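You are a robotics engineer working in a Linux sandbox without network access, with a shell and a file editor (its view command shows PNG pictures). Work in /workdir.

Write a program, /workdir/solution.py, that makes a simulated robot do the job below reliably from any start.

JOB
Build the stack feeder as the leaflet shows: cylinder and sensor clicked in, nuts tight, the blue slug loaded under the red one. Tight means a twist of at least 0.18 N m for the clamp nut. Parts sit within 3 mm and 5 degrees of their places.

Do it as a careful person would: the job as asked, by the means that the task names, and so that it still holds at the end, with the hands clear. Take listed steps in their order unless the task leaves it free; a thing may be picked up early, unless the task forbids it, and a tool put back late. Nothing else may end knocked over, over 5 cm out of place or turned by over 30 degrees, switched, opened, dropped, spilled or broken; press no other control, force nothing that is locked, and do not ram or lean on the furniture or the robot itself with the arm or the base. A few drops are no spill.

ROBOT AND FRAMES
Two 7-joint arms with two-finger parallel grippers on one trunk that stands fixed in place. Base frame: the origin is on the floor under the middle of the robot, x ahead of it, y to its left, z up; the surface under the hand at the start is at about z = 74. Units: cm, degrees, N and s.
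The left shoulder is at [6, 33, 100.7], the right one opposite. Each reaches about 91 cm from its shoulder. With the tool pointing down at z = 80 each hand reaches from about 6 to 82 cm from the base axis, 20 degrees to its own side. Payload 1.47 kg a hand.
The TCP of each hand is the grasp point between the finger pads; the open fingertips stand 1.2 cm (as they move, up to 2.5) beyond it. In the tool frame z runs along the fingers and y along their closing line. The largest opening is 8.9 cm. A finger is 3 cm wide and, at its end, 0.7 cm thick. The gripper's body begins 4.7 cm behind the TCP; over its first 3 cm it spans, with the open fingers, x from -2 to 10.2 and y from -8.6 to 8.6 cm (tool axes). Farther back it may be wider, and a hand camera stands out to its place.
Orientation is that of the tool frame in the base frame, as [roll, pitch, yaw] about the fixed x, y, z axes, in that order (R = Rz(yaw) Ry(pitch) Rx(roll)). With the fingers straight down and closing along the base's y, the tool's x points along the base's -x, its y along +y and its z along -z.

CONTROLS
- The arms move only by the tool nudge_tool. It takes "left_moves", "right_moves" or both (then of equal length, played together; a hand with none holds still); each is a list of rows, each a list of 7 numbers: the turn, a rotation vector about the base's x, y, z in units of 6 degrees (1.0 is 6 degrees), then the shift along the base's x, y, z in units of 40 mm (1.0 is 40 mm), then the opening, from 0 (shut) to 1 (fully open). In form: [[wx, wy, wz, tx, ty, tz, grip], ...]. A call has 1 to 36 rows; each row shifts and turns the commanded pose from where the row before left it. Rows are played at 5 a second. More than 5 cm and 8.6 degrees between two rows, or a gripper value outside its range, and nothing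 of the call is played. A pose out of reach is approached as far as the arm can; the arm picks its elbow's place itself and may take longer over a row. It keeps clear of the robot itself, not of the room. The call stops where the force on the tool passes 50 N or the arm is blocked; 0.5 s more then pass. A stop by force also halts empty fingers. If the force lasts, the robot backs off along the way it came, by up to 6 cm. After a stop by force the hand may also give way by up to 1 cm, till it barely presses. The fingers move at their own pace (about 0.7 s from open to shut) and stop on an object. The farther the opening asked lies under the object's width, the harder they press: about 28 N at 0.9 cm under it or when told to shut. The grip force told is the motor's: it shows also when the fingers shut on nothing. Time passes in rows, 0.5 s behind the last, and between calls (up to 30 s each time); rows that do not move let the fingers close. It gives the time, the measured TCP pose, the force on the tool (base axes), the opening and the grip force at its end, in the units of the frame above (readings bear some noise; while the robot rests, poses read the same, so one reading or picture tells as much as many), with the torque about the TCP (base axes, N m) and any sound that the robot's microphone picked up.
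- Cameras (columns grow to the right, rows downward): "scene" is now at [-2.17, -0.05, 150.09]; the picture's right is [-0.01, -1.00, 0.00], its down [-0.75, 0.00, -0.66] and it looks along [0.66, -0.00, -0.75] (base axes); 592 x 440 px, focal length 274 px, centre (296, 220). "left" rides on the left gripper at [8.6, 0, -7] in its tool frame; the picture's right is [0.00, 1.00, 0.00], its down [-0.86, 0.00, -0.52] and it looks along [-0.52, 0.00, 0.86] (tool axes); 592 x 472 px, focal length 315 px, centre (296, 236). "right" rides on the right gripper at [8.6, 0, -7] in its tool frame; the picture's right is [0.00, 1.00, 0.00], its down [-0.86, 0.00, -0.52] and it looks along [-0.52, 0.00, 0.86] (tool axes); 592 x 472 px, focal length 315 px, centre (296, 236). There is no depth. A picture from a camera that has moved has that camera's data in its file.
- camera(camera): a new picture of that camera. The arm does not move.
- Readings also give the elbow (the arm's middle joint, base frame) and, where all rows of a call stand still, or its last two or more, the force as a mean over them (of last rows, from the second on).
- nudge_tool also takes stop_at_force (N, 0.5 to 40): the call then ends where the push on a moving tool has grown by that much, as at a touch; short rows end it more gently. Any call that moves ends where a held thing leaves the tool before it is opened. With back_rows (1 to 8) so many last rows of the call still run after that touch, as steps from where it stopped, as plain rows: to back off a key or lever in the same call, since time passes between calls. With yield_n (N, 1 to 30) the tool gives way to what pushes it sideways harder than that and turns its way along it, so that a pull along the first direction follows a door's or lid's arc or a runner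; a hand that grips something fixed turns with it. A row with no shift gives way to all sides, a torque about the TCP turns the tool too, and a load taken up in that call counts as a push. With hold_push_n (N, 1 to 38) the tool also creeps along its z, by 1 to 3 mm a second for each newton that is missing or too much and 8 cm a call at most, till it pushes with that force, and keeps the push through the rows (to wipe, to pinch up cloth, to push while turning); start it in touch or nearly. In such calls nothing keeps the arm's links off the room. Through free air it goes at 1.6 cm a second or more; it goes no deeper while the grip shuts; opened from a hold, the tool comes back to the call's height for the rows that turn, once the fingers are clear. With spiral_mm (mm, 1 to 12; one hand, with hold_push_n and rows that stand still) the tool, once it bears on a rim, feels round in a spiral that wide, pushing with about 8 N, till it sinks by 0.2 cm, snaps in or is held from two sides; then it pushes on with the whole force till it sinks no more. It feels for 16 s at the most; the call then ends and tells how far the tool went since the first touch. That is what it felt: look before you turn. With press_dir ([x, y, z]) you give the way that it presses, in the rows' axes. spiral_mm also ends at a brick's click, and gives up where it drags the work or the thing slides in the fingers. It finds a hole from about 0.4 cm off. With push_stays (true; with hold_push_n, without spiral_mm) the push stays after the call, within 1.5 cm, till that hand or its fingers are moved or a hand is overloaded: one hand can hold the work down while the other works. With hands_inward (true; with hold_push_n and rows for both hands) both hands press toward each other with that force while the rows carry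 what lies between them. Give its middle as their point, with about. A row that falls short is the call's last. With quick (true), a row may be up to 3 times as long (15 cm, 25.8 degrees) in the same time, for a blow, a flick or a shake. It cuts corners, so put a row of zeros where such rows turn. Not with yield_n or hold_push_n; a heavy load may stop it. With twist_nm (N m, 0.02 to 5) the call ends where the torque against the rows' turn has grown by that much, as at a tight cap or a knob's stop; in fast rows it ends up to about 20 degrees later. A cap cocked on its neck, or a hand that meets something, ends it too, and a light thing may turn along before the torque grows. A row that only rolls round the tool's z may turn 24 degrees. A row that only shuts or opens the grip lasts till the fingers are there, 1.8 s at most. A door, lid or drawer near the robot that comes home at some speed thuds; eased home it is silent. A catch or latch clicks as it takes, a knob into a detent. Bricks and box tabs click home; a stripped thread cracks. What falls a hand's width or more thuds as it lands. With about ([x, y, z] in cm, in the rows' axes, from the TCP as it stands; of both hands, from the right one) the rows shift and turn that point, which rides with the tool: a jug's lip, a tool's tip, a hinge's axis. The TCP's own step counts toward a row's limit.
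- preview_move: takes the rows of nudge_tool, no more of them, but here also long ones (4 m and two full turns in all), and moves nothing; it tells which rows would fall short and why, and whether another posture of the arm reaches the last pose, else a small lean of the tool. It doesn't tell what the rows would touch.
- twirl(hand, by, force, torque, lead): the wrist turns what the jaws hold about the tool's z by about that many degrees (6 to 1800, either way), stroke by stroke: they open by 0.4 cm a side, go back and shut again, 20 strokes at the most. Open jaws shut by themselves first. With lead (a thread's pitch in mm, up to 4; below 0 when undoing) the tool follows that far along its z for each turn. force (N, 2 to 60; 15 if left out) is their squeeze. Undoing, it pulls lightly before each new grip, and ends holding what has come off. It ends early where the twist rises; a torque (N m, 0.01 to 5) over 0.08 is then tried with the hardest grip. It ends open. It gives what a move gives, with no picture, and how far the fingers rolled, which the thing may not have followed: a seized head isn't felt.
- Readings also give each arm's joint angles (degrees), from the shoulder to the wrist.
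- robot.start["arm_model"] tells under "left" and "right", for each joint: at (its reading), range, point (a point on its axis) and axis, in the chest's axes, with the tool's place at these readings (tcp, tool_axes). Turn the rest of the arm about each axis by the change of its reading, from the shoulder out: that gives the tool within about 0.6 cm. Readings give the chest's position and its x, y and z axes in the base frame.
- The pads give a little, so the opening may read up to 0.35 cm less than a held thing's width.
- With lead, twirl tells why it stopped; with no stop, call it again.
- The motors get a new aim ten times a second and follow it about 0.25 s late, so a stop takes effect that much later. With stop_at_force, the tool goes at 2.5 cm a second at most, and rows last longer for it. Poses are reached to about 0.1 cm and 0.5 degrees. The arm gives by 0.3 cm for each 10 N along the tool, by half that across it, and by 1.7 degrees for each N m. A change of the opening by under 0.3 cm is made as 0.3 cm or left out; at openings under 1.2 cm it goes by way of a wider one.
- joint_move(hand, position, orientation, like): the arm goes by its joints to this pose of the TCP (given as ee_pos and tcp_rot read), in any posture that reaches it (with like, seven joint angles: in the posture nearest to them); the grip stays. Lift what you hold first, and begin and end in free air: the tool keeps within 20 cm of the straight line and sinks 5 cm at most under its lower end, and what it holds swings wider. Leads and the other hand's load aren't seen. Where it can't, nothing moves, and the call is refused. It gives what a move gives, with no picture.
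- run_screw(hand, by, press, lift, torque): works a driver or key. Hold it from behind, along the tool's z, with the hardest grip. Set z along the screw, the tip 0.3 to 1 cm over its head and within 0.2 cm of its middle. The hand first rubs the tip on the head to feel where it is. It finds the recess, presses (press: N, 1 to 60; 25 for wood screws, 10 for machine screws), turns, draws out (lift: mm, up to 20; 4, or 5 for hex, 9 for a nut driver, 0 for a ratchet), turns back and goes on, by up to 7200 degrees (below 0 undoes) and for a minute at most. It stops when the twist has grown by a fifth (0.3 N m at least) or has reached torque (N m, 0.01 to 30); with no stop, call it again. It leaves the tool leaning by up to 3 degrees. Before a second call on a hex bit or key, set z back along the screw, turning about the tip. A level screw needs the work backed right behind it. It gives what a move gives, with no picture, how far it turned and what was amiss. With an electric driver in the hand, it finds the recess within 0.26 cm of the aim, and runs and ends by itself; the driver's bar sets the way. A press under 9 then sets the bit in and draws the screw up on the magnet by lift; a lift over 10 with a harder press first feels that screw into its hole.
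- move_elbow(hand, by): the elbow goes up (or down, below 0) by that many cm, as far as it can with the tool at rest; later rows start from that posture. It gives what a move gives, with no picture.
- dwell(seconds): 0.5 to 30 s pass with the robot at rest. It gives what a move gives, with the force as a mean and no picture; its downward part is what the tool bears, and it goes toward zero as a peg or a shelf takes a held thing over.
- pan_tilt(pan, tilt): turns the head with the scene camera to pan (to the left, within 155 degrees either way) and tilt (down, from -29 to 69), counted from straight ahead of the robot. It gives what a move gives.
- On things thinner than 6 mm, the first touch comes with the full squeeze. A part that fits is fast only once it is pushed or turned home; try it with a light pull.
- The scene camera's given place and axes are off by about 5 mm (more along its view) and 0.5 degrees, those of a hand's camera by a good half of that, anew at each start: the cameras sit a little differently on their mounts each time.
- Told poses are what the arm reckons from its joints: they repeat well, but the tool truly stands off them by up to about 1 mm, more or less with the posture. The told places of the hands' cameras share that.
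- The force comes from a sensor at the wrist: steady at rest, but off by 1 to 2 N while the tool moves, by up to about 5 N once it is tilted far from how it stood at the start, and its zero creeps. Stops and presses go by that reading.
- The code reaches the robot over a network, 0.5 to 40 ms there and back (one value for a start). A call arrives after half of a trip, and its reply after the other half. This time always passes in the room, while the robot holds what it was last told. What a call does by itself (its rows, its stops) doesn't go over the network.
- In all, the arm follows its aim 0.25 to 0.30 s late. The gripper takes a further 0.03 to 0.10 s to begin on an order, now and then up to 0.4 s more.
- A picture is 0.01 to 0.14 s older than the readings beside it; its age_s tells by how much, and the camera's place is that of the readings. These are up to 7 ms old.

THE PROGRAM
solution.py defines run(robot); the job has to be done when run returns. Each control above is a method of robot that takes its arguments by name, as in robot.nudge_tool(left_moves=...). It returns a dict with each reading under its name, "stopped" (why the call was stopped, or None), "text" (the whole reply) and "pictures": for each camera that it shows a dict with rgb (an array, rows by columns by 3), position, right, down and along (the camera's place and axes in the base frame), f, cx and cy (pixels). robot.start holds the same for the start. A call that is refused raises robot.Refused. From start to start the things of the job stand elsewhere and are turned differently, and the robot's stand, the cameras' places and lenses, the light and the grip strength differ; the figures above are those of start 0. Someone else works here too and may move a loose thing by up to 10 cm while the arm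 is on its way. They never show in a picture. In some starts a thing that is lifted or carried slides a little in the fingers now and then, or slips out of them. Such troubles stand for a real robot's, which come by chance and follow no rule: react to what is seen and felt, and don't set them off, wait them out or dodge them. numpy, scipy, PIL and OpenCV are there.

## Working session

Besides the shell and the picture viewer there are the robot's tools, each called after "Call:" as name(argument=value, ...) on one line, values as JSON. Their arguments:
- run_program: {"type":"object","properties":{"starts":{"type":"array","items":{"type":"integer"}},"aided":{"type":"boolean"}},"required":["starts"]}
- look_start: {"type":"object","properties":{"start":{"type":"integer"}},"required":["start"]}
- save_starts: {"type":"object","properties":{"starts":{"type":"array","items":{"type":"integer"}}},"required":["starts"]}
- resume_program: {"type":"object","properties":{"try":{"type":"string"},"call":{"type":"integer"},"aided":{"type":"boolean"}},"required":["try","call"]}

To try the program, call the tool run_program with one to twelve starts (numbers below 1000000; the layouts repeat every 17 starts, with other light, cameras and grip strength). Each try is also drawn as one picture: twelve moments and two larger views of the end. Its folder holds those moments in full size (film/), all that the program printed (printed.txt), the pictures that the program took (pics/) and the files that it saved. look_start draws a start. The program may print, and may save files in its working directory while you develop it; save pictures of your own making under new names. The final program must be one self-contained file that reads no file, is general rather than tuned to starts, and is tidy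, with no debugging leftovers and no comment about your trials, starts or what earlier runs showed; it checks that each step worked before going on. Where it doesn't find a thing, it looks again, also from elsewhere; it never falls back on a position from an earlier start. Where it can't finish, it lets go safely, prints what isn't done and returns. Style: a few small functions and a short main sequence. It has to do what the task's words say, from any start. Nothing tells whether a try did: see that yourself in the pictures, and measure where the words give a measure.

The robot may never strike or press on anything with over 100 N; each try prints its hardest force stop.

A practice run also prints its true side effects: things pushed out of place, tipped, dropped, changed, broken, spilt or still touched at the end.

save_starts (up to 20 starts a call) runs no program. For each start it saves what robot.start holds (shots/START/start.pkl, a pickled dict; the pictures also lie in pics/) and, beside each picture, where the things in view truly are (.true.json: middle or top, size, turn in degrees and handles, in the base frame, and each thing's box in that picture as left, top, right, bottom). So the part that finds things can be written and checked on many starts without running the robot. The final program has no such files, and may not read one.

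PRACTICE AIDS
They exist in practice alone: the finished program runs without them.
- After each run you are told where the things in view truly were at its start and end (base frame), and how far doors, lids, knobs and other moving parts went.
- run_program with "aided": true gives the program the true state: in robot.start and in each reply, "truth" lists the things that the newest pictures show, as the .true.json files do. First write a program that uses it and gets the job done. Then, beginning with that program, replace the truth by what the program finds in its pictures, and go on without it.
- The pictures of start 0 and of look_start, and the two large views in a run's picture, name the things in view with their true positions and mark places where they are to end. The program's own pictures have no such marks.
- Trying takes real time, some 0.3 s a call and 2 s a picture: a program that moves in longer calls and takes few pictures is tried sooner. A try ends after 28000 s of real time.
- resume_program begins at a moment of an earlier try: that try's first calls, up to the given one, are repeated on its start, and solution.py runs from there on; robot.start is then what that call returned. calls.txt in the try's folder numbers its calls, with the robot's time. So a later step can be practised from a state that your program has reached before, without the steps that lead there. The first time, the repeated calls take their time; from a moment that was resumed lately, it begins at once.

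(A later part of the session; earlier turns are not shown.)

Call:
run_program(starts=[17,18], aided=true)

```text
start 17: the program crashed; ended at 49 s after 27 calls; force stops 0; side effects: none; picture: runs/005_start17/film.png
truly, at the start (base frame, cm): feed pusher middle [47.7, 14.4, 75.1], turned 74.0 degrees; tube bridge middle [71.5, -18.1, 76.3], turned 166.0 degrees; stack tube middle [73.9, -1.7, 79.0], turned 131.0 degrees; test slug middle [46.8, 0.7, 75.2], turned -3.0 degrees; test slug middle [54.9, -29.9, 75.2], turned 12.0 degrees; feed cylinder middle [63.0, 33.1, 75.3], turned 179.0 degrees; light sensor middle [53.0, -10.1, 74.8], turned 16.0 degrees; clamp nut middle [52.7, -22.0, 75.5], turned 2.0 degrees; clamp nut middle [53.5, 5.6, 75.5], turned 64.0 degrees; camera tray middle [61.5, -49.5, 75.7], turned -90.0 degrees
truly, at the end (base frame, cm): feed pusher middle [47.7, 14.4, 75.1], turned 74.0 degrees; tube bridge middle [71.5, -18.1, 76.3], turned 166.0 degrees; stack tube middle [73.9, -1.7, 79.0], turned 131.0 degrees; test slug middle [46.8, 0.7, 75.2], turned -3.0 degrees; test slug middle [54.9, -29.9, 75.2], turned 12.0 degrees; feed cylinder middle [63.0, 33.1, 75.3], turned 179.0 degrees; light sensor middle [53.0, -10.1, 74.8], turned 16.0 degrees; clamp nut middle [52.7, -22.0, 75.5], turned 2.0 degrees; clamp nut middle [53.5, 5.6, 75.5], turned 64.0 degrees; camera tray middle [61.5, -49.5, 75.7], turned -90.0 degrees
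plate [65.5  5. ]
cal_left_20 [ 0.09  0.04 -0.11] [-0.19  0.11  0.26] [ 8.69  0.04 -6.95] [26.8, 23.5, -4.4, 92.3, 2.1, 64.3, -161.2]
cal_left_120 [ 0.04  0.07 -0.09] [-0.18 -0.22 -0.04] [ 8.55  0.08 -6.95] [38.8, 24.2, -19.0, 92.8, 8.6, 64.2, -65.6]
cal_left_220 [ 0.06  0.09 -0.08] [ 0.   -0.    0.16] [ 8.56 -0.06 -6.96] [50.7, 27.1, -34.1, 92.1, 16.2, 65.8, 29.8]
cal_left_320 [ 0.02  0.1  -0.1 ] [-0.18 -0.09  0.26] [ 8.68 -0.04 -6.92] [63.8, 33.3, -52.4, 91.5, 27.9, 68.9, 122.7]
feed pusher_0 [-0.03  0.19 -0.34] [-0.11 -0.09 -0.17] [ 8.69  0.08 -6.94] [30.2, -4.1, -6.4, 135.7, -0.5, 48.2, -160.0]
test slug_3 [-0.01  0.12 -0.3 ] [0.16 0.16 0.06] [ 8.68  0.01 -6.95] [36.8, 7.5, 1.5, 121.7, -0.3, 51.0, -159.8]
feed cylinder_5 [-0.02  0.17 -0.33] [-0.1   0.28  0.1 ] [ 8.68  0.06 -6.91] [18.5, 17.3, -20.5, 109.8, 7.5, 54.4, -165.4]
clamp nut_8 [-0.09  0.18 -0.32] [ 0.2  -0.03  0.17] [ 8.66  0.03 -6.89] [33.9, 12.2, -4.2, 115.6, 0.9, 52.3, -160.6]
Traceback (most recent call last):
  File "solution.py", line 176, in run
    a.go(a.posed((c[0] - 6, c[1] + 5 * a.sign, 93), u)); snap('cal_%s_%d' % (a.side, u), a)
    ~~~~^^^^^^^^^^^^^^^^^^^^^^^^^^^^^^^^^^^^^^^^^^^^^^^
  File "solution.py", line 141, in go
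    reply = self.follow(self.route(targets))
  File "solution.py", line 133, in follow
    reply = self.read(self.robot.nudge_tool(**{self.side + "_moves": self.rows(piece)}, **options))
                      ~~~~~~~~~~~~~~~~~~~~~^^^^^^^^^^^^^^^^^^^^^^^^^^^^^^^^^^^^^^^^^^^^^^^^^^^^^^^
Refused: row 1 steps farther than a row can; nothing moved

start 18: the program ran to its end; ended at 91 s after 48 calls; force stops 0; side effects: none; picture: runs/005_start18/film.png
truly, at the start (base frame, cm): feed pusher middle [52.9, -11.8, 75.1], turned 1.0 degrees; tube bridge middle [59.5, -30.8, 76.3], turned -8.0 degrees; stack tube middle [75.2, -32.6, 79.0], turned 100.0 degrees; test slug middle [51.3, -23.3, 75.2], turned -136.0 degrees; test slug middle [64.4, -16.6, 75.2], turned 42.0 degrees; feed cylinder middle [83.1, 22.1, 75.3], turned -27.0 degrees; light sensor middle [62.3, 29.9, 74.8], turned -59.0 degrees; clamp nut middle [72.8, -26.1, 75.5], turned -19.0 degrees; clamp nut middle [59.1, 9.9, 75.5], turned 67.0 degrees
truly, at the end (base frame, cm): feed pusher middle [52.9, -11.8, 75.1], turned 1.0 degrees; tube bridge middle [59.5, -30.8, 76.3], turned -8.0 degrees; stack tube middle [75.2, -32.6, 79.0], turned 100.0 degrees; test slug middle [51.3, -23.3, 75.2], turned -136.0 degrees; test slug middle [64.4, -16.6, 75.2], turned 42.0 degrees; feed cylinder middle [83.1, 22.1, 75.3], turned -27.0 degrees; light sensor middle [62.3, 29.9, 74.8], turned -59.0 degrees; clamp nut middle [72.8, -26.1, 75.5], turned -19.0 degrees; clamp nut middle [59.1, 9.9, 75.5], turned 67.0 degrees; camera tray middle [66.5, -54.5, 75.7], turned -90.0 degrees
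plate [70.  0.]
cal_left_20 [0.13 0.01 0.11] [ 0.07 -0.31  0.18] [ 8.59 -0.05 -6.94] [25.2, 37.1, 0.9, 70.8, -0.8, 71.9, -159.5]
cal_left_120 [ 0.04 -0.13  0.02] [0.08 0.21 0.08] [ 8.73 -0.02 -6.94] [36.3, 38.5, -16.1, 70.0, 10.4, 73.1, -65.3]
cal_left_220 [ 0.13 -0.11  0.02] [-0.02  0.1   0.08] [ 8.61  0.06 -6.9 ] [46.5, 41.7, -33.0, 69.5, 22.1, 75.0, 29.0]
cal_left_320 [ 0.09 -0.07 -0.03] [ 0.   -0.    0.08] [ 8.57 -0.   -6.93] [54.7, 46.6, -48.5, 69.0, 33.8, 78.3, 123.4]
feed cylinder_5 [ 0.21 -0.01  0.04] [ 0.12 -0.08 -0.24] [ 8.61 -0.06 -6.92] [-9.9, 46.5, 29.7, 67.1, -22.4, 71.8, -149.4]
light sensor_6 [0.24 0.06 0.05] [ 0.09 -0.29 -0.14] [ 8.64 -0.08 -6.96] [-28.4, 17.9, 34.3, 110.8, -12.4, 54.6, -151.4]
clamp nut_8 [0.24 0.12 0.06] [ 0.19 -0.21  0.12] [ 8.61 -0.05 -6.92] [-13.3, 22.8, 41.2, 106.7, -18.0, 57.0, -147.8]
cal_right_20 [0.09 0.03 0.1 ] [-0.09 -0.11  0.03] [ 8.62 -0.06 -7.03] [21.8, 37.3, 6.1, 70.6, -3.9, 72.3, -158.0]
cal_right_120 [0.09 0.05 0.1 ] [0.11 0.19 0.03] [ 8.58 -0.   -7.07] [31.4, 37.6, -8.6, 70.2, 5.6, 72.6, -63.0]
cal_right_220 [0.1  0.03 0.1 ] [ 0.02  0.1  -0.07] [ 8.63  0.05 -7.04] [42.4, 39.9, -26.1, 69.9, 17.1, 74.0, 31.3]
cal_right_320 [0.13 0.04 0.2 ] [-0.04 -0.09 -0.17] [ 8.69 -0.   -7.  ] [51.9, 44.3, -42.8, 69.3, 29.1, 76.9, 125.7]
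feed pusher_0 [0.08 0.15 0.01] [ 0.1   0.01 -0.12] [ 8.61 -0.05 -7.02] [8.4, 6.7, 16.3, 122.6, -2.3, 50.9, -158.1]
tube bridge_1 [0.11 0.05 0.02] [0.03 0.1  0.06] [ 8.59 -0.04 -7.06] [-3.2, 10.2, 5.8, 117.7, -1.2, 52.3, -159.1]
stack tube_2 [ 0.12  0.23 -0.04] [0.   0.   0.18] [ 8.62 -0.07 -7.01] [-1.4, 40.7, 2.9, 71.6, -2.0, 67.8, -159.0]
test slug_3 [ 0.11  0.22 -0.03] [-0.2   0.03 -0.08] [ 8.62 -0.04 -7.05] [2.3, -2.7, 10.0, 133.5, 0.4, 49.2, -159.9]
test slug_4 [ 0.06  0.21 -0.08] [-0.11 -0.09  0.12] [ 8.61 -0.04 -7.02] [6.0, 23.2, 11.5, 100.0, -5.5, 57.2, -156.2]
clamp nut_7 [ 0.03  0.21 -0.08] [-0.12  0.34  0.21] [ 8.6  -0.05 -7.03] [2.5, 36.2, 5.0, 79.2, -3.3, 65.1, -158.1]
wall 45.19472289085388
```

```bash
cd /workdir; ls runs; cat runs/*_start18/printed.txt
```

```text
002_start0
003_start0
004_start0
005_start17
005_start18
plate [70.  0.]
cal_left_20 [0.13 0.01 0.11] [ 0.07 -0.31  0.18] [ 8.59 -0.05 -6.94] [25.2, 37.1, 0.9, 70.8, -0.8, 71.9, -159.5]
cal_left_120 [ 0.04 -0.13  0.02] [0.08 0.21 0.08] [ 8.73 -0.02 -6.94] [36.3, 38.5, -16.1, 70.0, 10.4, 73.1, -65.3]
cal_left_220 [ 0.13 -0.11  0.02] [-0.02  0.1   0.08] [ 8.61  0.06 -6.9 ] [46.5, 41.7, -33.0, 69.5, 22.1, 75.0, 29.0]
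cal_left_320 [ 0.09 -0.07 -0.03] [ 0.   -0.    0.08] [ 8.57 -0.   -6.93] [54.7, 46.6, -48.5, 69.0, 33.8, 78.3, 123.4]
feed cylinder_5 [ 0.21 -0.01  0.04] [ 0.12 -0.08 -0.24] [ 8.61 -0.06 -6.92] [-9.9, 46.5, 29.7, 67.1, -22.4, 71.8, -149.4]
light sensor_6 [0.24 0.06 0.05] [ 0.09 -0.29 -0.14] [ 8.64 -0.08 -6.96] [-28.4, 17.9, 34.3, 110.8, -12.4, 54.6, -151.4]
clamp nut_8 [0.24 0.12 0.06] [ 0.19 -0.21  0.12] [ 8.61 -0.05 -6.92] [-13.3, 22.8, 41.2, 106.7, -18.0, 57.0, -147.8]
cal_right_20 [0.09 0.03 0.1 ] [-0.09 -0.11  0.03] [ 8.62 -0.06 -7.03] [21.8, 37.3, 6.1, 70.6, -3.9, 72.3, -158.0]
cal_right_120 [0.09 0.05 0.1 ] [0.11 0.19 0.03] [ 8.58 -0.   -7.07] [31.4, 37.6, -8.6, 70.2, 5.6, 72.6, -63.0]
cal_right_220 [0.1  0.03 0.1 ] [ 0.02  0.1  -0.07] [ 8.63  0.05 -7.04] [42.4, 39.9, -26.1, 69.9, 17.1, 74.0, 31.3]
cal_right_320 [0.13 0.04 0.2 ] [-0.04 -0.09 -0.17] [ 8.69 -0.   -7.  ] [51.9, 44.3, -42.8, 69.3, 29.1, 76.9, 125.7]
feed pusher_0 [0.08 0.15 0.01] [ 0.1   0.01 -0.12] [ 8.61 -0.05 -7.02] [8.4, 6.7, 16.3, 122.6, -2.3, 50.9, -158.1]
tube bridge_1 [0.11 0.05 0.02] [0.03 0.1  0.06] [ 8.59 -0.04 -7.06] [-3.2, 10.2, 5.8, 117.7, -1.2, 52.3, -159.1]
stack tube_2 [ 0.12  0.23 -0.04] [0.   0.   0.18] [ 8.62 -0.07 -7.01] [-1.4, 40.7, 2.9, 71.6, -2.0, 67.8, -159.0]
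test slug_3 [ 0.11  0.22 -0.03] [-0.2   0.03 -0.08] [ 8.62 -0.04 -7.05] [2.3, -2.7, 10.0, 133.5, 0.4, 49.2, -159.9]
test slug_4 [ 0.06  0.21 -0.08] [-0.11 -0.09  0.12] [ 8.61 -0.04 -7.02] [6.0, 23.2, 11.5, 100.0, -5.5, 57.2, -156.2]
clamp nut_7 [ 0.03  0.21 -0.08] [-0.12  0.34  0.21] [ 8.6  -0.05 -7.03] [2.5, 36.2, 5.0, 79.2, -3.3, 65.1, -158.1]
wall 45.19472289085388
```

```bash
cd /workdir && ls -la . src runs shots | head -100 && cat src/a_head.py src/d_arm.py
```

```text
.:
total 84
drwxr-xr-x  8 agent agent 4096 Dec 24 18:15 .
drwxr-xr-x 22 root  root  4096 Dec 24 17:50 ..
-rw-r--r--  1 agent agent  360 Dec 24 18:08 cam0.json
-rw-r--r--  1 agent agent  532 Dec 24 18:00 crop.py
-rw-r--r--  1 agent agent 3754 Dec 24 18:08 geo.py
-rw-r--r--  1 agent agent 1956 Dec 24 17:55 lib0.py
-rw-r--r--  1 agent agent 2238 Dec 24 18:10 m_fing.py
-rw-r--r--  1 agent agent 3177 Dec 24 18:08 m_parts.py
-rw-r--r--  1 agent agent 2382 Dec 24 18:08 m_plate.py
-rw-r--r--  1 agent agent 3988 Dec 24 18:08 measure.py
drwxr-xr-x  2 agent agent 4096 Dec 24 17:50 pics
-rw-r--r--  1 agent agent 1708 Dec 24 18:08 plate.json
-rw-r--r--  1 agent agent  875 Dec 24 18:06 rect.py
drwxr-xr-x  7 agent agent 4096 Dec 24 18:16 runs
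drwxr-xr-x 19 agent agent 4096 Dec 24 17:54 shots
-rw-r--r--  1 agent agent 7909 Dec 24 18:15 solution.py
drwxr-xr-x  2 agent agent 4096 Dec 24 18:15 src
drwxr-xr-x  3 agent agent 4096 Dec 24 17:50 start0
-rw-r--r--  1 agent agent  524 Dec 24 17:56 up.py
drwxr-xr-x  2 agent agent 4096 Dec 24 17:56 v

runs:
total 28
drwxr-xr-x 7 agent agent 4096 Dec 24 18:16 .
drwxr-xr-x 8 agent agent 4096 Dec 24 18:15 ..
drwxr-xr-x 4 agent agent 4096 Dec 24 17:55 002_start0
drwxr-xr-x 4 agent agent 4096 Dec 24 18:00 003_start0
drwxr-xr-x 4 agent agent 4096 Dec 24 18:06 004_start0
drwxr-xr-x 4 agent agent 4096 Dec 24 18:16 005_start17
drwxr-xr-x 4 agent agent 4096 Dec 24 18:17 005_start18

shots:
total 76
drwxr-xr-x 19 agent agent 4096 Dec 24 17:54 .
drwxr-xr-x  8 agent agent 4096 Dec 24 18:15 ..
drwxr-xr-x  3 agent agent 4096 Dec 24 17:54 0
drwxr-xr-x  3 agent agent 4096 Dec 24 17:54 1
drwxr-xr-x  3 agent agent 4096 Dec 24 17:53 10
drwxr-xr-x  3 agent agent 4096 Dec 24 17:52 11
drwxr-xr-x  3 agent agent 4096 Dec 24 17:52 12
drwxr-xr-x  3 agent agent 4096 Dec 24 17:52 13
drwxr-xr-x  3 agent agent 4096 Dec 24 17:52 14
drwxr-xr-x  3 agent agent 4096 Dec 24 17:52 15
drwxr-xr-x  3 agent agent 4096 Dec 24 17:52 16
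drwxr-xr-x  3 agent agent 4096 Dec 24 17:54 2
drwxr-xr-x  3 agent agent 4096 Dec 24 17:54 3
drwxr-xr-x  3 agent agent 4096 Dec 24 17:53 4
drwxr-xr-x  3 agent agent 4096 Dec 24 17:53 5
drwxr-xr-x  3 agent agent 4096 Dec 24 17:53 6
drwxr-xr-x  3 agent agent 4096 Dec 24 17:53 7
drwxr-xr-x  3 agent agent 4096 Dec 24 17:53 8
drwxr-xr-x  3 agent agent 4096 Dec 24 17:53 9

src:
total 20
drwxr-xr-x 2 agent agent 4096 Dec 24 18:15 .
drwxr-xr-x 8 agent agent 4096 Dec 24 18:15 ..
-rw-r--r-- 1 agent agent 1145 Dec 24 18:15 a_head.py
-rw-r--r-- 1 agent agent 4404 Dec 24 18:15 d_arm.py
"""Builds the stack feeder of the leaflet.

Each part is found in the pictures, measured by fitting its edge model, regrasped on the table
if it lies the wrong way or out of reach, lined up over its place by the hand camera and put in
by feel. Lengths are in cm, angles in degrees, poses are 4 x 4 matrices in the base frame.
"""
from dataclasses import dataclass, field

import cv2
import numpy as np
from numpy.linalg import inv, norm
from scipy.spatial.transform import Rotation


class Trouble(Exception):
    """A step did not work out and has to be tried afresh."""


# ---------------------------------------------------------------- poses

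def pose(shift=(0, 0, 0), turn=(0, 0, 0)):
    T = np.eye(4)
    T[:3, :3] = cv2.Rodrigues(np.radians(np.array(turn, float)))[0]
    T[:3, 3] = shift
    return T


def spin(angle):
    return pose(turn=(0, 0, angle))


def raised(T, height):
    return pose((0, 0, height)) @ T


def apply(T, points):
    return np.asarray(points) @ T[:3, :3].T + T[:3, 3]


def turn_between(A, B):
    return Rotation.from_matrix(B[:3, :3] @ A[:3, :3].T).as_rotvec(degrees=True)


DOWN = pose(turn=(0, 180, 0))


# ---------------------------------------------------------------- arms

OPEN = 8.9
REACH = 64.7        # greatest distance from the shoulder to the wrist
WRIST = 24.7, 7.6   # the wrist lies so far behind the TCP and so far beside the tool's axis


def lean_of(T):
    """The rotation vector that tips a hand that points down into the direction of T."""
    axis = np.cross((0, 0, -1), T[:3, 2])
    return axis / max(norm(axis), 1e-9) * np.degrees(np.arccos(np.clip(-T[2, 2], -1, 1)))


class Arm:
    def __init__(self, robot, side):
        self.robot, self.side = robot, side
        self.sign = 1 if side == "left" else -1
        self.shoulder = np.add(robot.start["arm_model"][side]["point"][0], robot.start["chest position"])
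        self.camera_fix = np.eye(4)
        self.opening = OPEN
        self.read(robot.start)
        self.aim = self.tool

    def read(self, reply):
        self.tool = pose(reply[self.side + "_ee_pos"])
        self.tool[:3, :3] = Rotation.from_euler("xyz", reply[self.side + "_tcp_rot"], degrees=True).as_matrix()
        self.width = reply[self.side + "_gripper_width"]
        self.joints = reply[self.side + "_joint angles"]
        return reply

    def stretch(self, T):
        """The distance from shoulder to wrist that tool poses need."""
        z = T[..., :3, 2]
        v = T[..., :3, 3] - WRIST[0] * z - self.shoulder
        along = (v * z).sum(-1)
        return np.hypot(along, norm(np.cross(v, z), axis=-1) - WRIST[1])

    def bearing(self, point):
        return np.degrees(np.arctan2(point[..., 1] - self.shoulder[1], point[..., 0] - self.shoulder[0]))

    def winding(self, T):
        """How far the wrist is wound up, 0 to 360; at both ends the camera is on the shoulder's side."""
        x, z = T[..., :3, 0], T[..., :3, 2]
        level = x[..., :2] + z[..., :2] * (x[..., 2] / (1 - z[..., 2] + 1e-9))[..., None]
        yaw = np.degrees(np.arctan2(-level[..., 1], -level[..., 0]))
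        return self.sign * (yaw - self.bearing(T[..., :3, 3])) % 360

    def posed(self, point, winding, lean=(0, 0, 0)):
        point = np.array(point, float)
        return pose(point, lean) @ spin(self.bearing(point) + self.sign * winding) @ DOWN

    def within_reach(self, T):
        """T, leaning outward about the TCP as little as the arm's length allows."""
        bearing = np.radians(self.bearing(T[:3, 3]))
        step = pose(turn=(0.25 * np.sin(bearing), -0.25 * np.cos(bearing), 0))[:3, :3]
        T = T.copy()
        for _ in range(160):
            if self.stretch(T) <= REACH:
                break
            T[:3, :3] = step @ T[:3, :3]
        return T

    def path(self, A, B, step=3.5):
        """Poses along the straight line from A to B that do not wind the wrist past its ends."""
        ends = np.array([[*T[:3, 3], self.winding(T), *lean_of(T)] for T in (A, B)])
        change = ends[1] - ends[0]
        yaw = self.sign * change[3] + self.bearing(B[:3, 3]) - self.bearing(A[:3, 3])
        count = int(max(norm(change[:3]) / step, (abs(yaw) + norm(change[4:])) / 6.5)) + 1
        between = np.linspace(*ends, count + 1)[1:]
        return [self.within_reach(self.posed(v[:3], v[3], v[4:])) for v in between]

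    def route(self, targets, step=3.5, start=None):
        poses = [self.aim if start is None else start]
        for T in targets:
            poses += self.path(poses[-1], T, step)
        return poses

    def rows(self, poses):
        grip = float(np.clip(self.opening / OPEN, 0, 1))
        return [[*(turn_between(A, B) / 6).tolist(), *((B[:3, 3] - A[:3, 3]) / 4).tolist(), grip]
                for A, B in zip(poses, poses[1:])]

    def follow(self, poses, **options):
        """Plays the poses in as few calls as possible and returns the last reply."""
        for first in range(0, len(poses) - 1, 36):
            piece = poses[first:first + 37]
            reply = self.read(self.robot.nudge_tool(**{self.side + "_moves": self.rows(piece)}, **options))
            self.aim = piece[-1]
            if reply["stopped"] or "out of reach" in reply["text"]:
                self.aim = self.tool
                break
        return reply

    def go(self, *targets):
        reply = self.follow(self.route(targets))
        if reply["stopped"] or norm(self.tool[:3, 3] - targets[-1][:3, 3]) > 0.6:
            raise Trouble(f"the {self.side} hand did not get to its aim: {reply['stopped']}")
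```

```bash
cd /workdir && cat geo.py measure.py && tail -80 solution.py
```

```text
import numpy as np, cv2, pickle
from scipy.spatial.transform import Rotation
from scipy.ndimage import map_coordinates

def pose(shift=(0, 0, 0), turn=(0, 0, 0)):
    T = np.eye(4); T[:3, :3] = Rotation.from_rotvec(turn, degrees=True).as_matrix(); T[:3, 3] = shift
    return T
def apply(T, P): return np.asarray(P) @ T[:3, :3].T + T[:3, 3]
inv = np.linalg.inv

def prism(outline, lo, hi, axis, solid=True):
    n = len(outline)
    V = np.roll(np.vstack([np.c_[outline, np.full(n, z)] for z in (lo, hi)]), axis + 1, 1)
    up = np.eye(3)[axis]
    N = np.cross(np.roll(V[:n], -1, 0) - V[:n], up); N /= np.linalg.norm(N, axis=1)[:, None]
    rows = []
    for i in range(n):
        j = (i + 1) % n
        edges = [(V[n + i], V[n + j], N[i], up, 0)]
        if abs(hi - lo) > .03: edges += [(V[i], V[j], N[i], -up, 0), (V[i], V[n + i], N[i - 1], N[i], n > 8)]
        for a, b, n0, n1, smooth in edges:
            L = np.linalg.norm(b - a); k = int(np.ceil(L / .273))
            if n > 8 and not smooth and L < .1 and i % 2: continue
            for s in (np.arange(k) + .5) / k:
                rows.append([*(a + s * (b - a)), *((b - a) / L), *n0, *(n1 if solid else n0 * 0 + up), smooth])
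    planes = np.vstack([np.c_[N, (N * V[:n]).sum(1)], [*up, hi], [*-up, -lo]])
    return dict(V=V, E=np.array(rows), planes=planes, solid=solid)
def box(x0, x1, y0, y1, z0, z1):
    x0, x1 = sorted((x0, x1)); y0, y1 = sorted((y0, y1))
    return prism(np.array([(x0, y0), (x1, y0), (x1, y1), (x0, y1)]), z0, z1, 2)
def rod(r, lo, hi, at=(0, 0), axis=2):
    a = np.arange(32) * np.pi / 16
    return prism(np.c_[np.cos(a), np.sin(a)] * r * 1.003 + at, lo, hi, axis)

def blocked(solids, eye, P):
    hit = np.zeros(len(P), bool)
    for s in solids:
        N, d = s['planes'][:, :3], s['planes'][:, 3] - .004
        a = N @ eye - d; b = P @ N.T - d
        with np.errstate(divide='ignore', invalid='ignore'):
            t = a / (a - b)
        tin = np.where(b < a, t, 0).max(1); tout = np.where(b > a, t, 1).min(1)
        hit |= np.maximum(tin, 0) < np.minimum(tout, 1)
    return hit

def edges(model): return np.vstack([s['E'] for s in model])
def visible(model, eye, buried=True):
    E = edges(model); v = eye - E[:, :3]
    f0, f1 = (E[:, 6:9] * v).sum(1) > 0, (E[:, 9:12] * v).sum(1) > 0
    ok = np.where(E[:, 12] > 0, f0 ^ f1, f0 | f1)
    own = np.concatenate([np.full(len(s['E']), k) for k, s in enumerate(model)])
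    for k, s in enumerate(model):
        ok &= ~(((E[:, :3] @ s['planes'][:, :3].T - s['planes'][:, 3]).max(1) < .004) & (own != k))
    i = np.flatnonzero(ok)
    return i[~blocked(model, eye, E[i, :3])]

def cam_pose(p):
    T = np.eye(4); R = np.c_[p['right'], p['down'], p['along']]; u, _, v = np.linalg.svd(R)
    T[:3, :3] = u @ v; T[:3, 3] = p['position']; return T
def proj(P, p, k=(0, 0)):
    x = P[:, :2] / P[:, 2:]
    x = x * (1 + k[0] + k[1] * (x ** 2).sum(1, keepdims=True))
    return x * p['f'] + (p['cx'] - .5, p['cy'] - .5)

def find_edges(img, uv, n, reach):
    s = np.arange(-reach - 1, reach + 1.01, .5)
    q = (uv[:, None] + n[:, None] * s[:, None]).astype('f4')
    t = np.c_[-n[:, 1], n[:, 0]][:, None].astype('f4')
    prof = sum(np.stack([map_coordinates(img[..., c], [(q + d * t)[..., 1], (q + d * t)[..., 0]], order=1, mode='nearest') for c in range(3)], -1) for d in (-1, 0, 1)) / 3
    g = np.linalg.norm(prof[:, 2:] - prof[:, :-2], axis=2); s = s[1:-1]
    peak = (g[:, 1:-1] >= g[:, :-2]) & (g[:, 1:-1] > g[:, 2:])
    k = (np.sqrt(g[:, 1:-1]) * peak * np.exp(-.5 * (s[1:-1] / reach) ** 2)).argmax(1) + 1
    i = np.arange(len(uv)); a, b, c = g[i, k - 1], g[i, k], g[i, k + 1]
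    off = s[k] + .25 * np.clip((a - c) / np.minimum(a - 2 * b + c, -1e-6), -1, 1)
    return off, b * peak.any(1)
from geo import *
import glob
def ld(f):
    p = pickle.load(open(f, 'rb')); p['img'] = cv2.GaussianBlur(p['rgb'].astype('f4'), (0, 0), .7); p['T'] = cam_pose(p); p['name'] = f
    p['side'] = 'L' if ('clipL' in f or 'cyl' in f or '004_' in f and 'hand' not in f or '002_' in f) else 'R'
    return p
def camfix(D, s): return pose([D[s + k] for k in 'xyz'], [D[s + k] for k in 'abc'])
def solve(D, free, views, build, place, reaches=(8, 5, 3, 2, 1.5, 1.5), prior={}, out=None, verbose=True):
    """views: pictures; build(D,p)->model; place(D,p)->part pose in the base frame."""
    def C(D, p): return inv(p['T'] @ camfix(D, p['side'])) @ place(D, p)
    def K(D, p): return (D[p['side'] + 'f'], D[p['side'] + 'k'])
    D0 = dict(D)
    for reach in reaches:
        obs = []
        cache = {}
        def M(D, p):
            key = (p.get('w'), tuple(v for k, v in D.items() if k[0] not in 'LRP'))
            if key not in cache: m = build(D, p); cache[key] = (m, edges(m))
            return cache[key]
        for p in views:
            m, E = M(D, p); T = C(D, p); i = visible(m, inv(T)[:3, 3])
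            i = i[apply(T, E[i, :3])[:, 2] > 2]
            uv = proj(apply(T, E[i, :3]), p, K(D, p)); t = proj(apply(T, E[i, :3] + .01 * E[i, 3:6]), p, K(D, p)) - uv
            ln = np.linalg.norm(t, axis=1); n = np.c_[-t[:, 1], t[:, 0]] / ln[:, None]
            ok = (uv > 6).all(1) & (uv[:, 0] < 585) & (uv[:, 1] < 465) & (ln > .03)
            if not p.get('w'): ok &= ~((uv[:, 1] > 295) & (abs(uv[:, 0] - 296) > 108))
            i, uv, n = i[ok], uv[ok], n[ok]
            off, g = find_edges(p['img'], uv, n, reach)
            obs.append((p, i, uv + n * off[:, None], n, np.clip((g - 2) / 10, 0, 1), len(E)))
        def res(D):
            r = []
            for p, i, q, n, w, ne in obs:
                E = M(D, p)[1]
                if len(E) != ne: return None
                r.append(((proj(apply(C(D, p), E[i, :3]), p, K(D, p)) - q) * n).sum(1))
            return np.concatenate(r)
        r0 = res(D); w0 = np.concatenate([o[4] for o in obs]); J = []
        for k in free:
            for h in (1e-4, -1e-4):
                r = res({**D, k: D[k] + h})
                if r is not None: J.append((r - r0) / h); break
            else: J.append(r0 * 0)
        J = np.array(J).T; x = np.zeros(len(free)); lam = np.array([1 / prior.get(k, .2 if k[0] not in 'LRP' else 1.) ** 2 for k in free])
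        d0 = np.array([D[k] - D0[k] for k in free])
        for _ in range(8):
            w = w0 / (1 + ((r0 + J @ x) / (reach * .3)) ** 2)
            H = (J.T * w) @ J + np.diag(lam); x = -np.linalg.solve(H, J.T @ (w * r0) + lam * d0)
        for k, d in zip(free, x): D[k] += d
    sd = np.sqrt(np.diag(inv(H)))
    if verbose:
        print('rms', np.sqrt((w * (r0 + J @ x) ** 2).sum() / w.sum()), 'n', w.sum())
        print('  '.join('%s=%.3f(%.3f)' % (k, D[k], s) for k, s in zip(free, sd)))
    ims = []
    for p, i, q, n, w, ne in obs:
        im = cv2.resize(p['rgb'][..., ::-1], None, fx=3, fy=3, interpolation=cv2.INTER_CUBIC)
        uv = proj(apply(C(D, p), edges(build(D, p))[i, :3]), p, K(D, p)) if len(edges(build(D, p))) == ne else q
        for u in uv: cv2.circle(im, tuple(((u * 3 + 1) * 16).astype(int)), 14, (0, 255, 255), -1, cv2.LINE_AA, 4)
        lo = np.maximum(uv.min(0) * 3 - 20, 0).astype(int); hi = (uv.max(0) * 3 + 20).astype(int)
        ims.append(im[lo[1]:hi[1], lo[0]:hi[0]][::-1, ::-1])
    return ims
def sheet(ims, out, W=1800):
    rows = []; row = []
    for im in ims:
        if sum(i.shape[1] for i in row) + im.shape[1] > W and row: rows.append(row); row = []
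        row.append(im)
    rows.append(row); S = np.zeros((sum(max(i.shape[0] for i in r) for r in rows), W, 3), 'u1'); y = 0
    for r in rows:
        x = 0
        for i in r: S[y:y + i.shape[0], x:x + i.shape[1]] = i[:, :W - x]; x += i.shape[1]
        y += max(i.shape[0] for i in r)
    cv2.imwrite(out, S)
CAM = {s + k: 0. for s in 'LR' for k in 'xyzabcfk'}
            T[:3, :3] = step @ T[:3, :3]
        return T

    def path(self, A, B, step=3.5):
        """Poses along the straight line from A to B that do not wind the wrist past its ends."""
        ends = np.array([[*T[:3, 3], self.winding(T), *lean_of(T)] for T in (A, B)])
        change = ends[1] - ends[0]
        yaw = self.sign * change[3] + self.bearing(B[:3, 3]) - self.bearing(A[:3, 3])
        count = int(max(norm(change[:3]) / step, (abs(yaw) + norm(change[4:])) / 6.5)) + 1
        between = np.linspace(*ends, count + 1)[1:]
        return [self.within_reach(self.posed(v[:3], v[3], v[4:])) for v in between]

    def route(self, targets, step=3.5, start=None):
        poses = [self.aim if start is None else start]
        for T in targets:
            poses += self.path(poses[-1], T, step)
        return poses

    def rows(self, poses):
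        grip = float(np.clip(self.opening / OPEN, 0, 1))
        return [[*(turn_between(A, B) / 6).tolist(), *((B[:3, 3] - A[:3, 3]) / 4).tolist(), grip]
                for A, B in zip(poses, poses[1:])]

    def follow(self, poses, **options):
        """Plays the poses in as few calls as possible and returns the last reply."""
        for first in range(0, len(poses) - 1, 36):
            piece = poses[first:first + 37]
            reply = self.read(self.robot.nudge_tool(**{self.side + "_moves": self.rows(piece)}, **options))
            self.aim = piece[-1]
            if reply["stopped"] or "out of reach" in reply["text"]:
                self.aim = self.tool
                break
        return reply

    def go(self, *targets):
        reply = self.follow(self.route(targets))
        if reply["stopped"] or norm(self.tool[:3, 3] - targets[-1][:3, 3]) > 0.6:
            raise Trouble(f"the {self.side} hand did not get to its aim: {reply['stopped']}")

import pickle, time
def run(robot):
    t0 = time.time()
    arms = [Arm(robot, 'left'), Arm(robot, 'right')]
    things = {}
    def note(r):
        for t in r.get('truth') or []: things[t['name'], round(t['centre'][0]), round(t['centre'][1])] = t
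    note(robot.start)
    data = {}
    def snap(key, a=None):
        r = robot.camera(camera=a.side if a else 'scene'); p = r['pictures'][a.side if a else 'scene']; note(r)
        if a: p.update(tool=a.tool, aim=a.aim, width=a.width, side=a.side)
        p['truth'] = r['truth']; data[key] = p
        if a:
            C = np.eye(4); C[:3, :3] = np.c_[p['right'], p['down'], p['along']]; C[:3, 3] = p['position']
            print(key, (a.tool[:3, 3] - a.aim[:3, 3]).round(2), turn_between(a.aim, a.tool).round(2), (inv(a.tool) @ C)[:3, 3].round(2), a.joints)
        return p
    def park(a):
        T = a.posed((33, 48 * a.sign, 103), 60)
        a.go(raised(a.aim, max(0, 98 - a.aim[2, 3])), T)
        a.read(robot.move_elbow(hand=a.side, by=15))
    for a in arms: park(a)
    robot.pan_tilt(pan=0, tilt=50)
    p = snap('scene')
    # plate: darkest 29 x 12 patch
    xs = np.arange(45, 85, .5); ys = np.arange(-25, 40, .5)
    X, Y = np.meshgrid(xs, ys, indexing='ij'); P = np.stack([X, Y, X * 0 + 75], -1) - p['position']
    d = P @ p['along']; im = cv2.remap(p['rgb'], (P @ p['right'] / d * p['f'] + p['cx']).astype('f4'), (P @ p['down'] / d * p['f'] + p['cy']).astype('f4'), cv2.INTER_LINEAR).max(2).astype('f4')
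    i, j = np.unravel_index(cv2.blur(im, (58, 24)).argmin(), im.shape); c = np.array([xs[i], ys[j]]); print('plate', c)
    for a in arms:
        for u in (20, 120, 220, 320):
            a.go(a.posed((c[0] - 6, c[1] + 5 * a.sign, 93), u)); snap('cal_%s_%d' % (a.side, u), a)
        a.read(robot.move_elbow(hand=a.side, by=15))
        for k, t in enumerate(list(things.values())):
            q = np.array(t['centre'])
            if t['name'] in ('leaflet', 'camera tray') or (q[1] > 0) != (a.sign > 0) or abs(q[1]) > 48: continue
            v = q[:2] - a.shoulder[:2]; r = norm(v); xy = a.shoulder[:2] + v / r * min(r - 4, 66)
            a.go(a.posed((*xy, 89), 20)); snap('%s_%d' % (t['name'], k), a); data['%s_%d' % (t['name'], k)]['thing'] = t
        park(a)
    pickle.dump((data, list(things.values()), c), open('data.pkl', 'wb'))
    print('wall', time.time() - t0)
```

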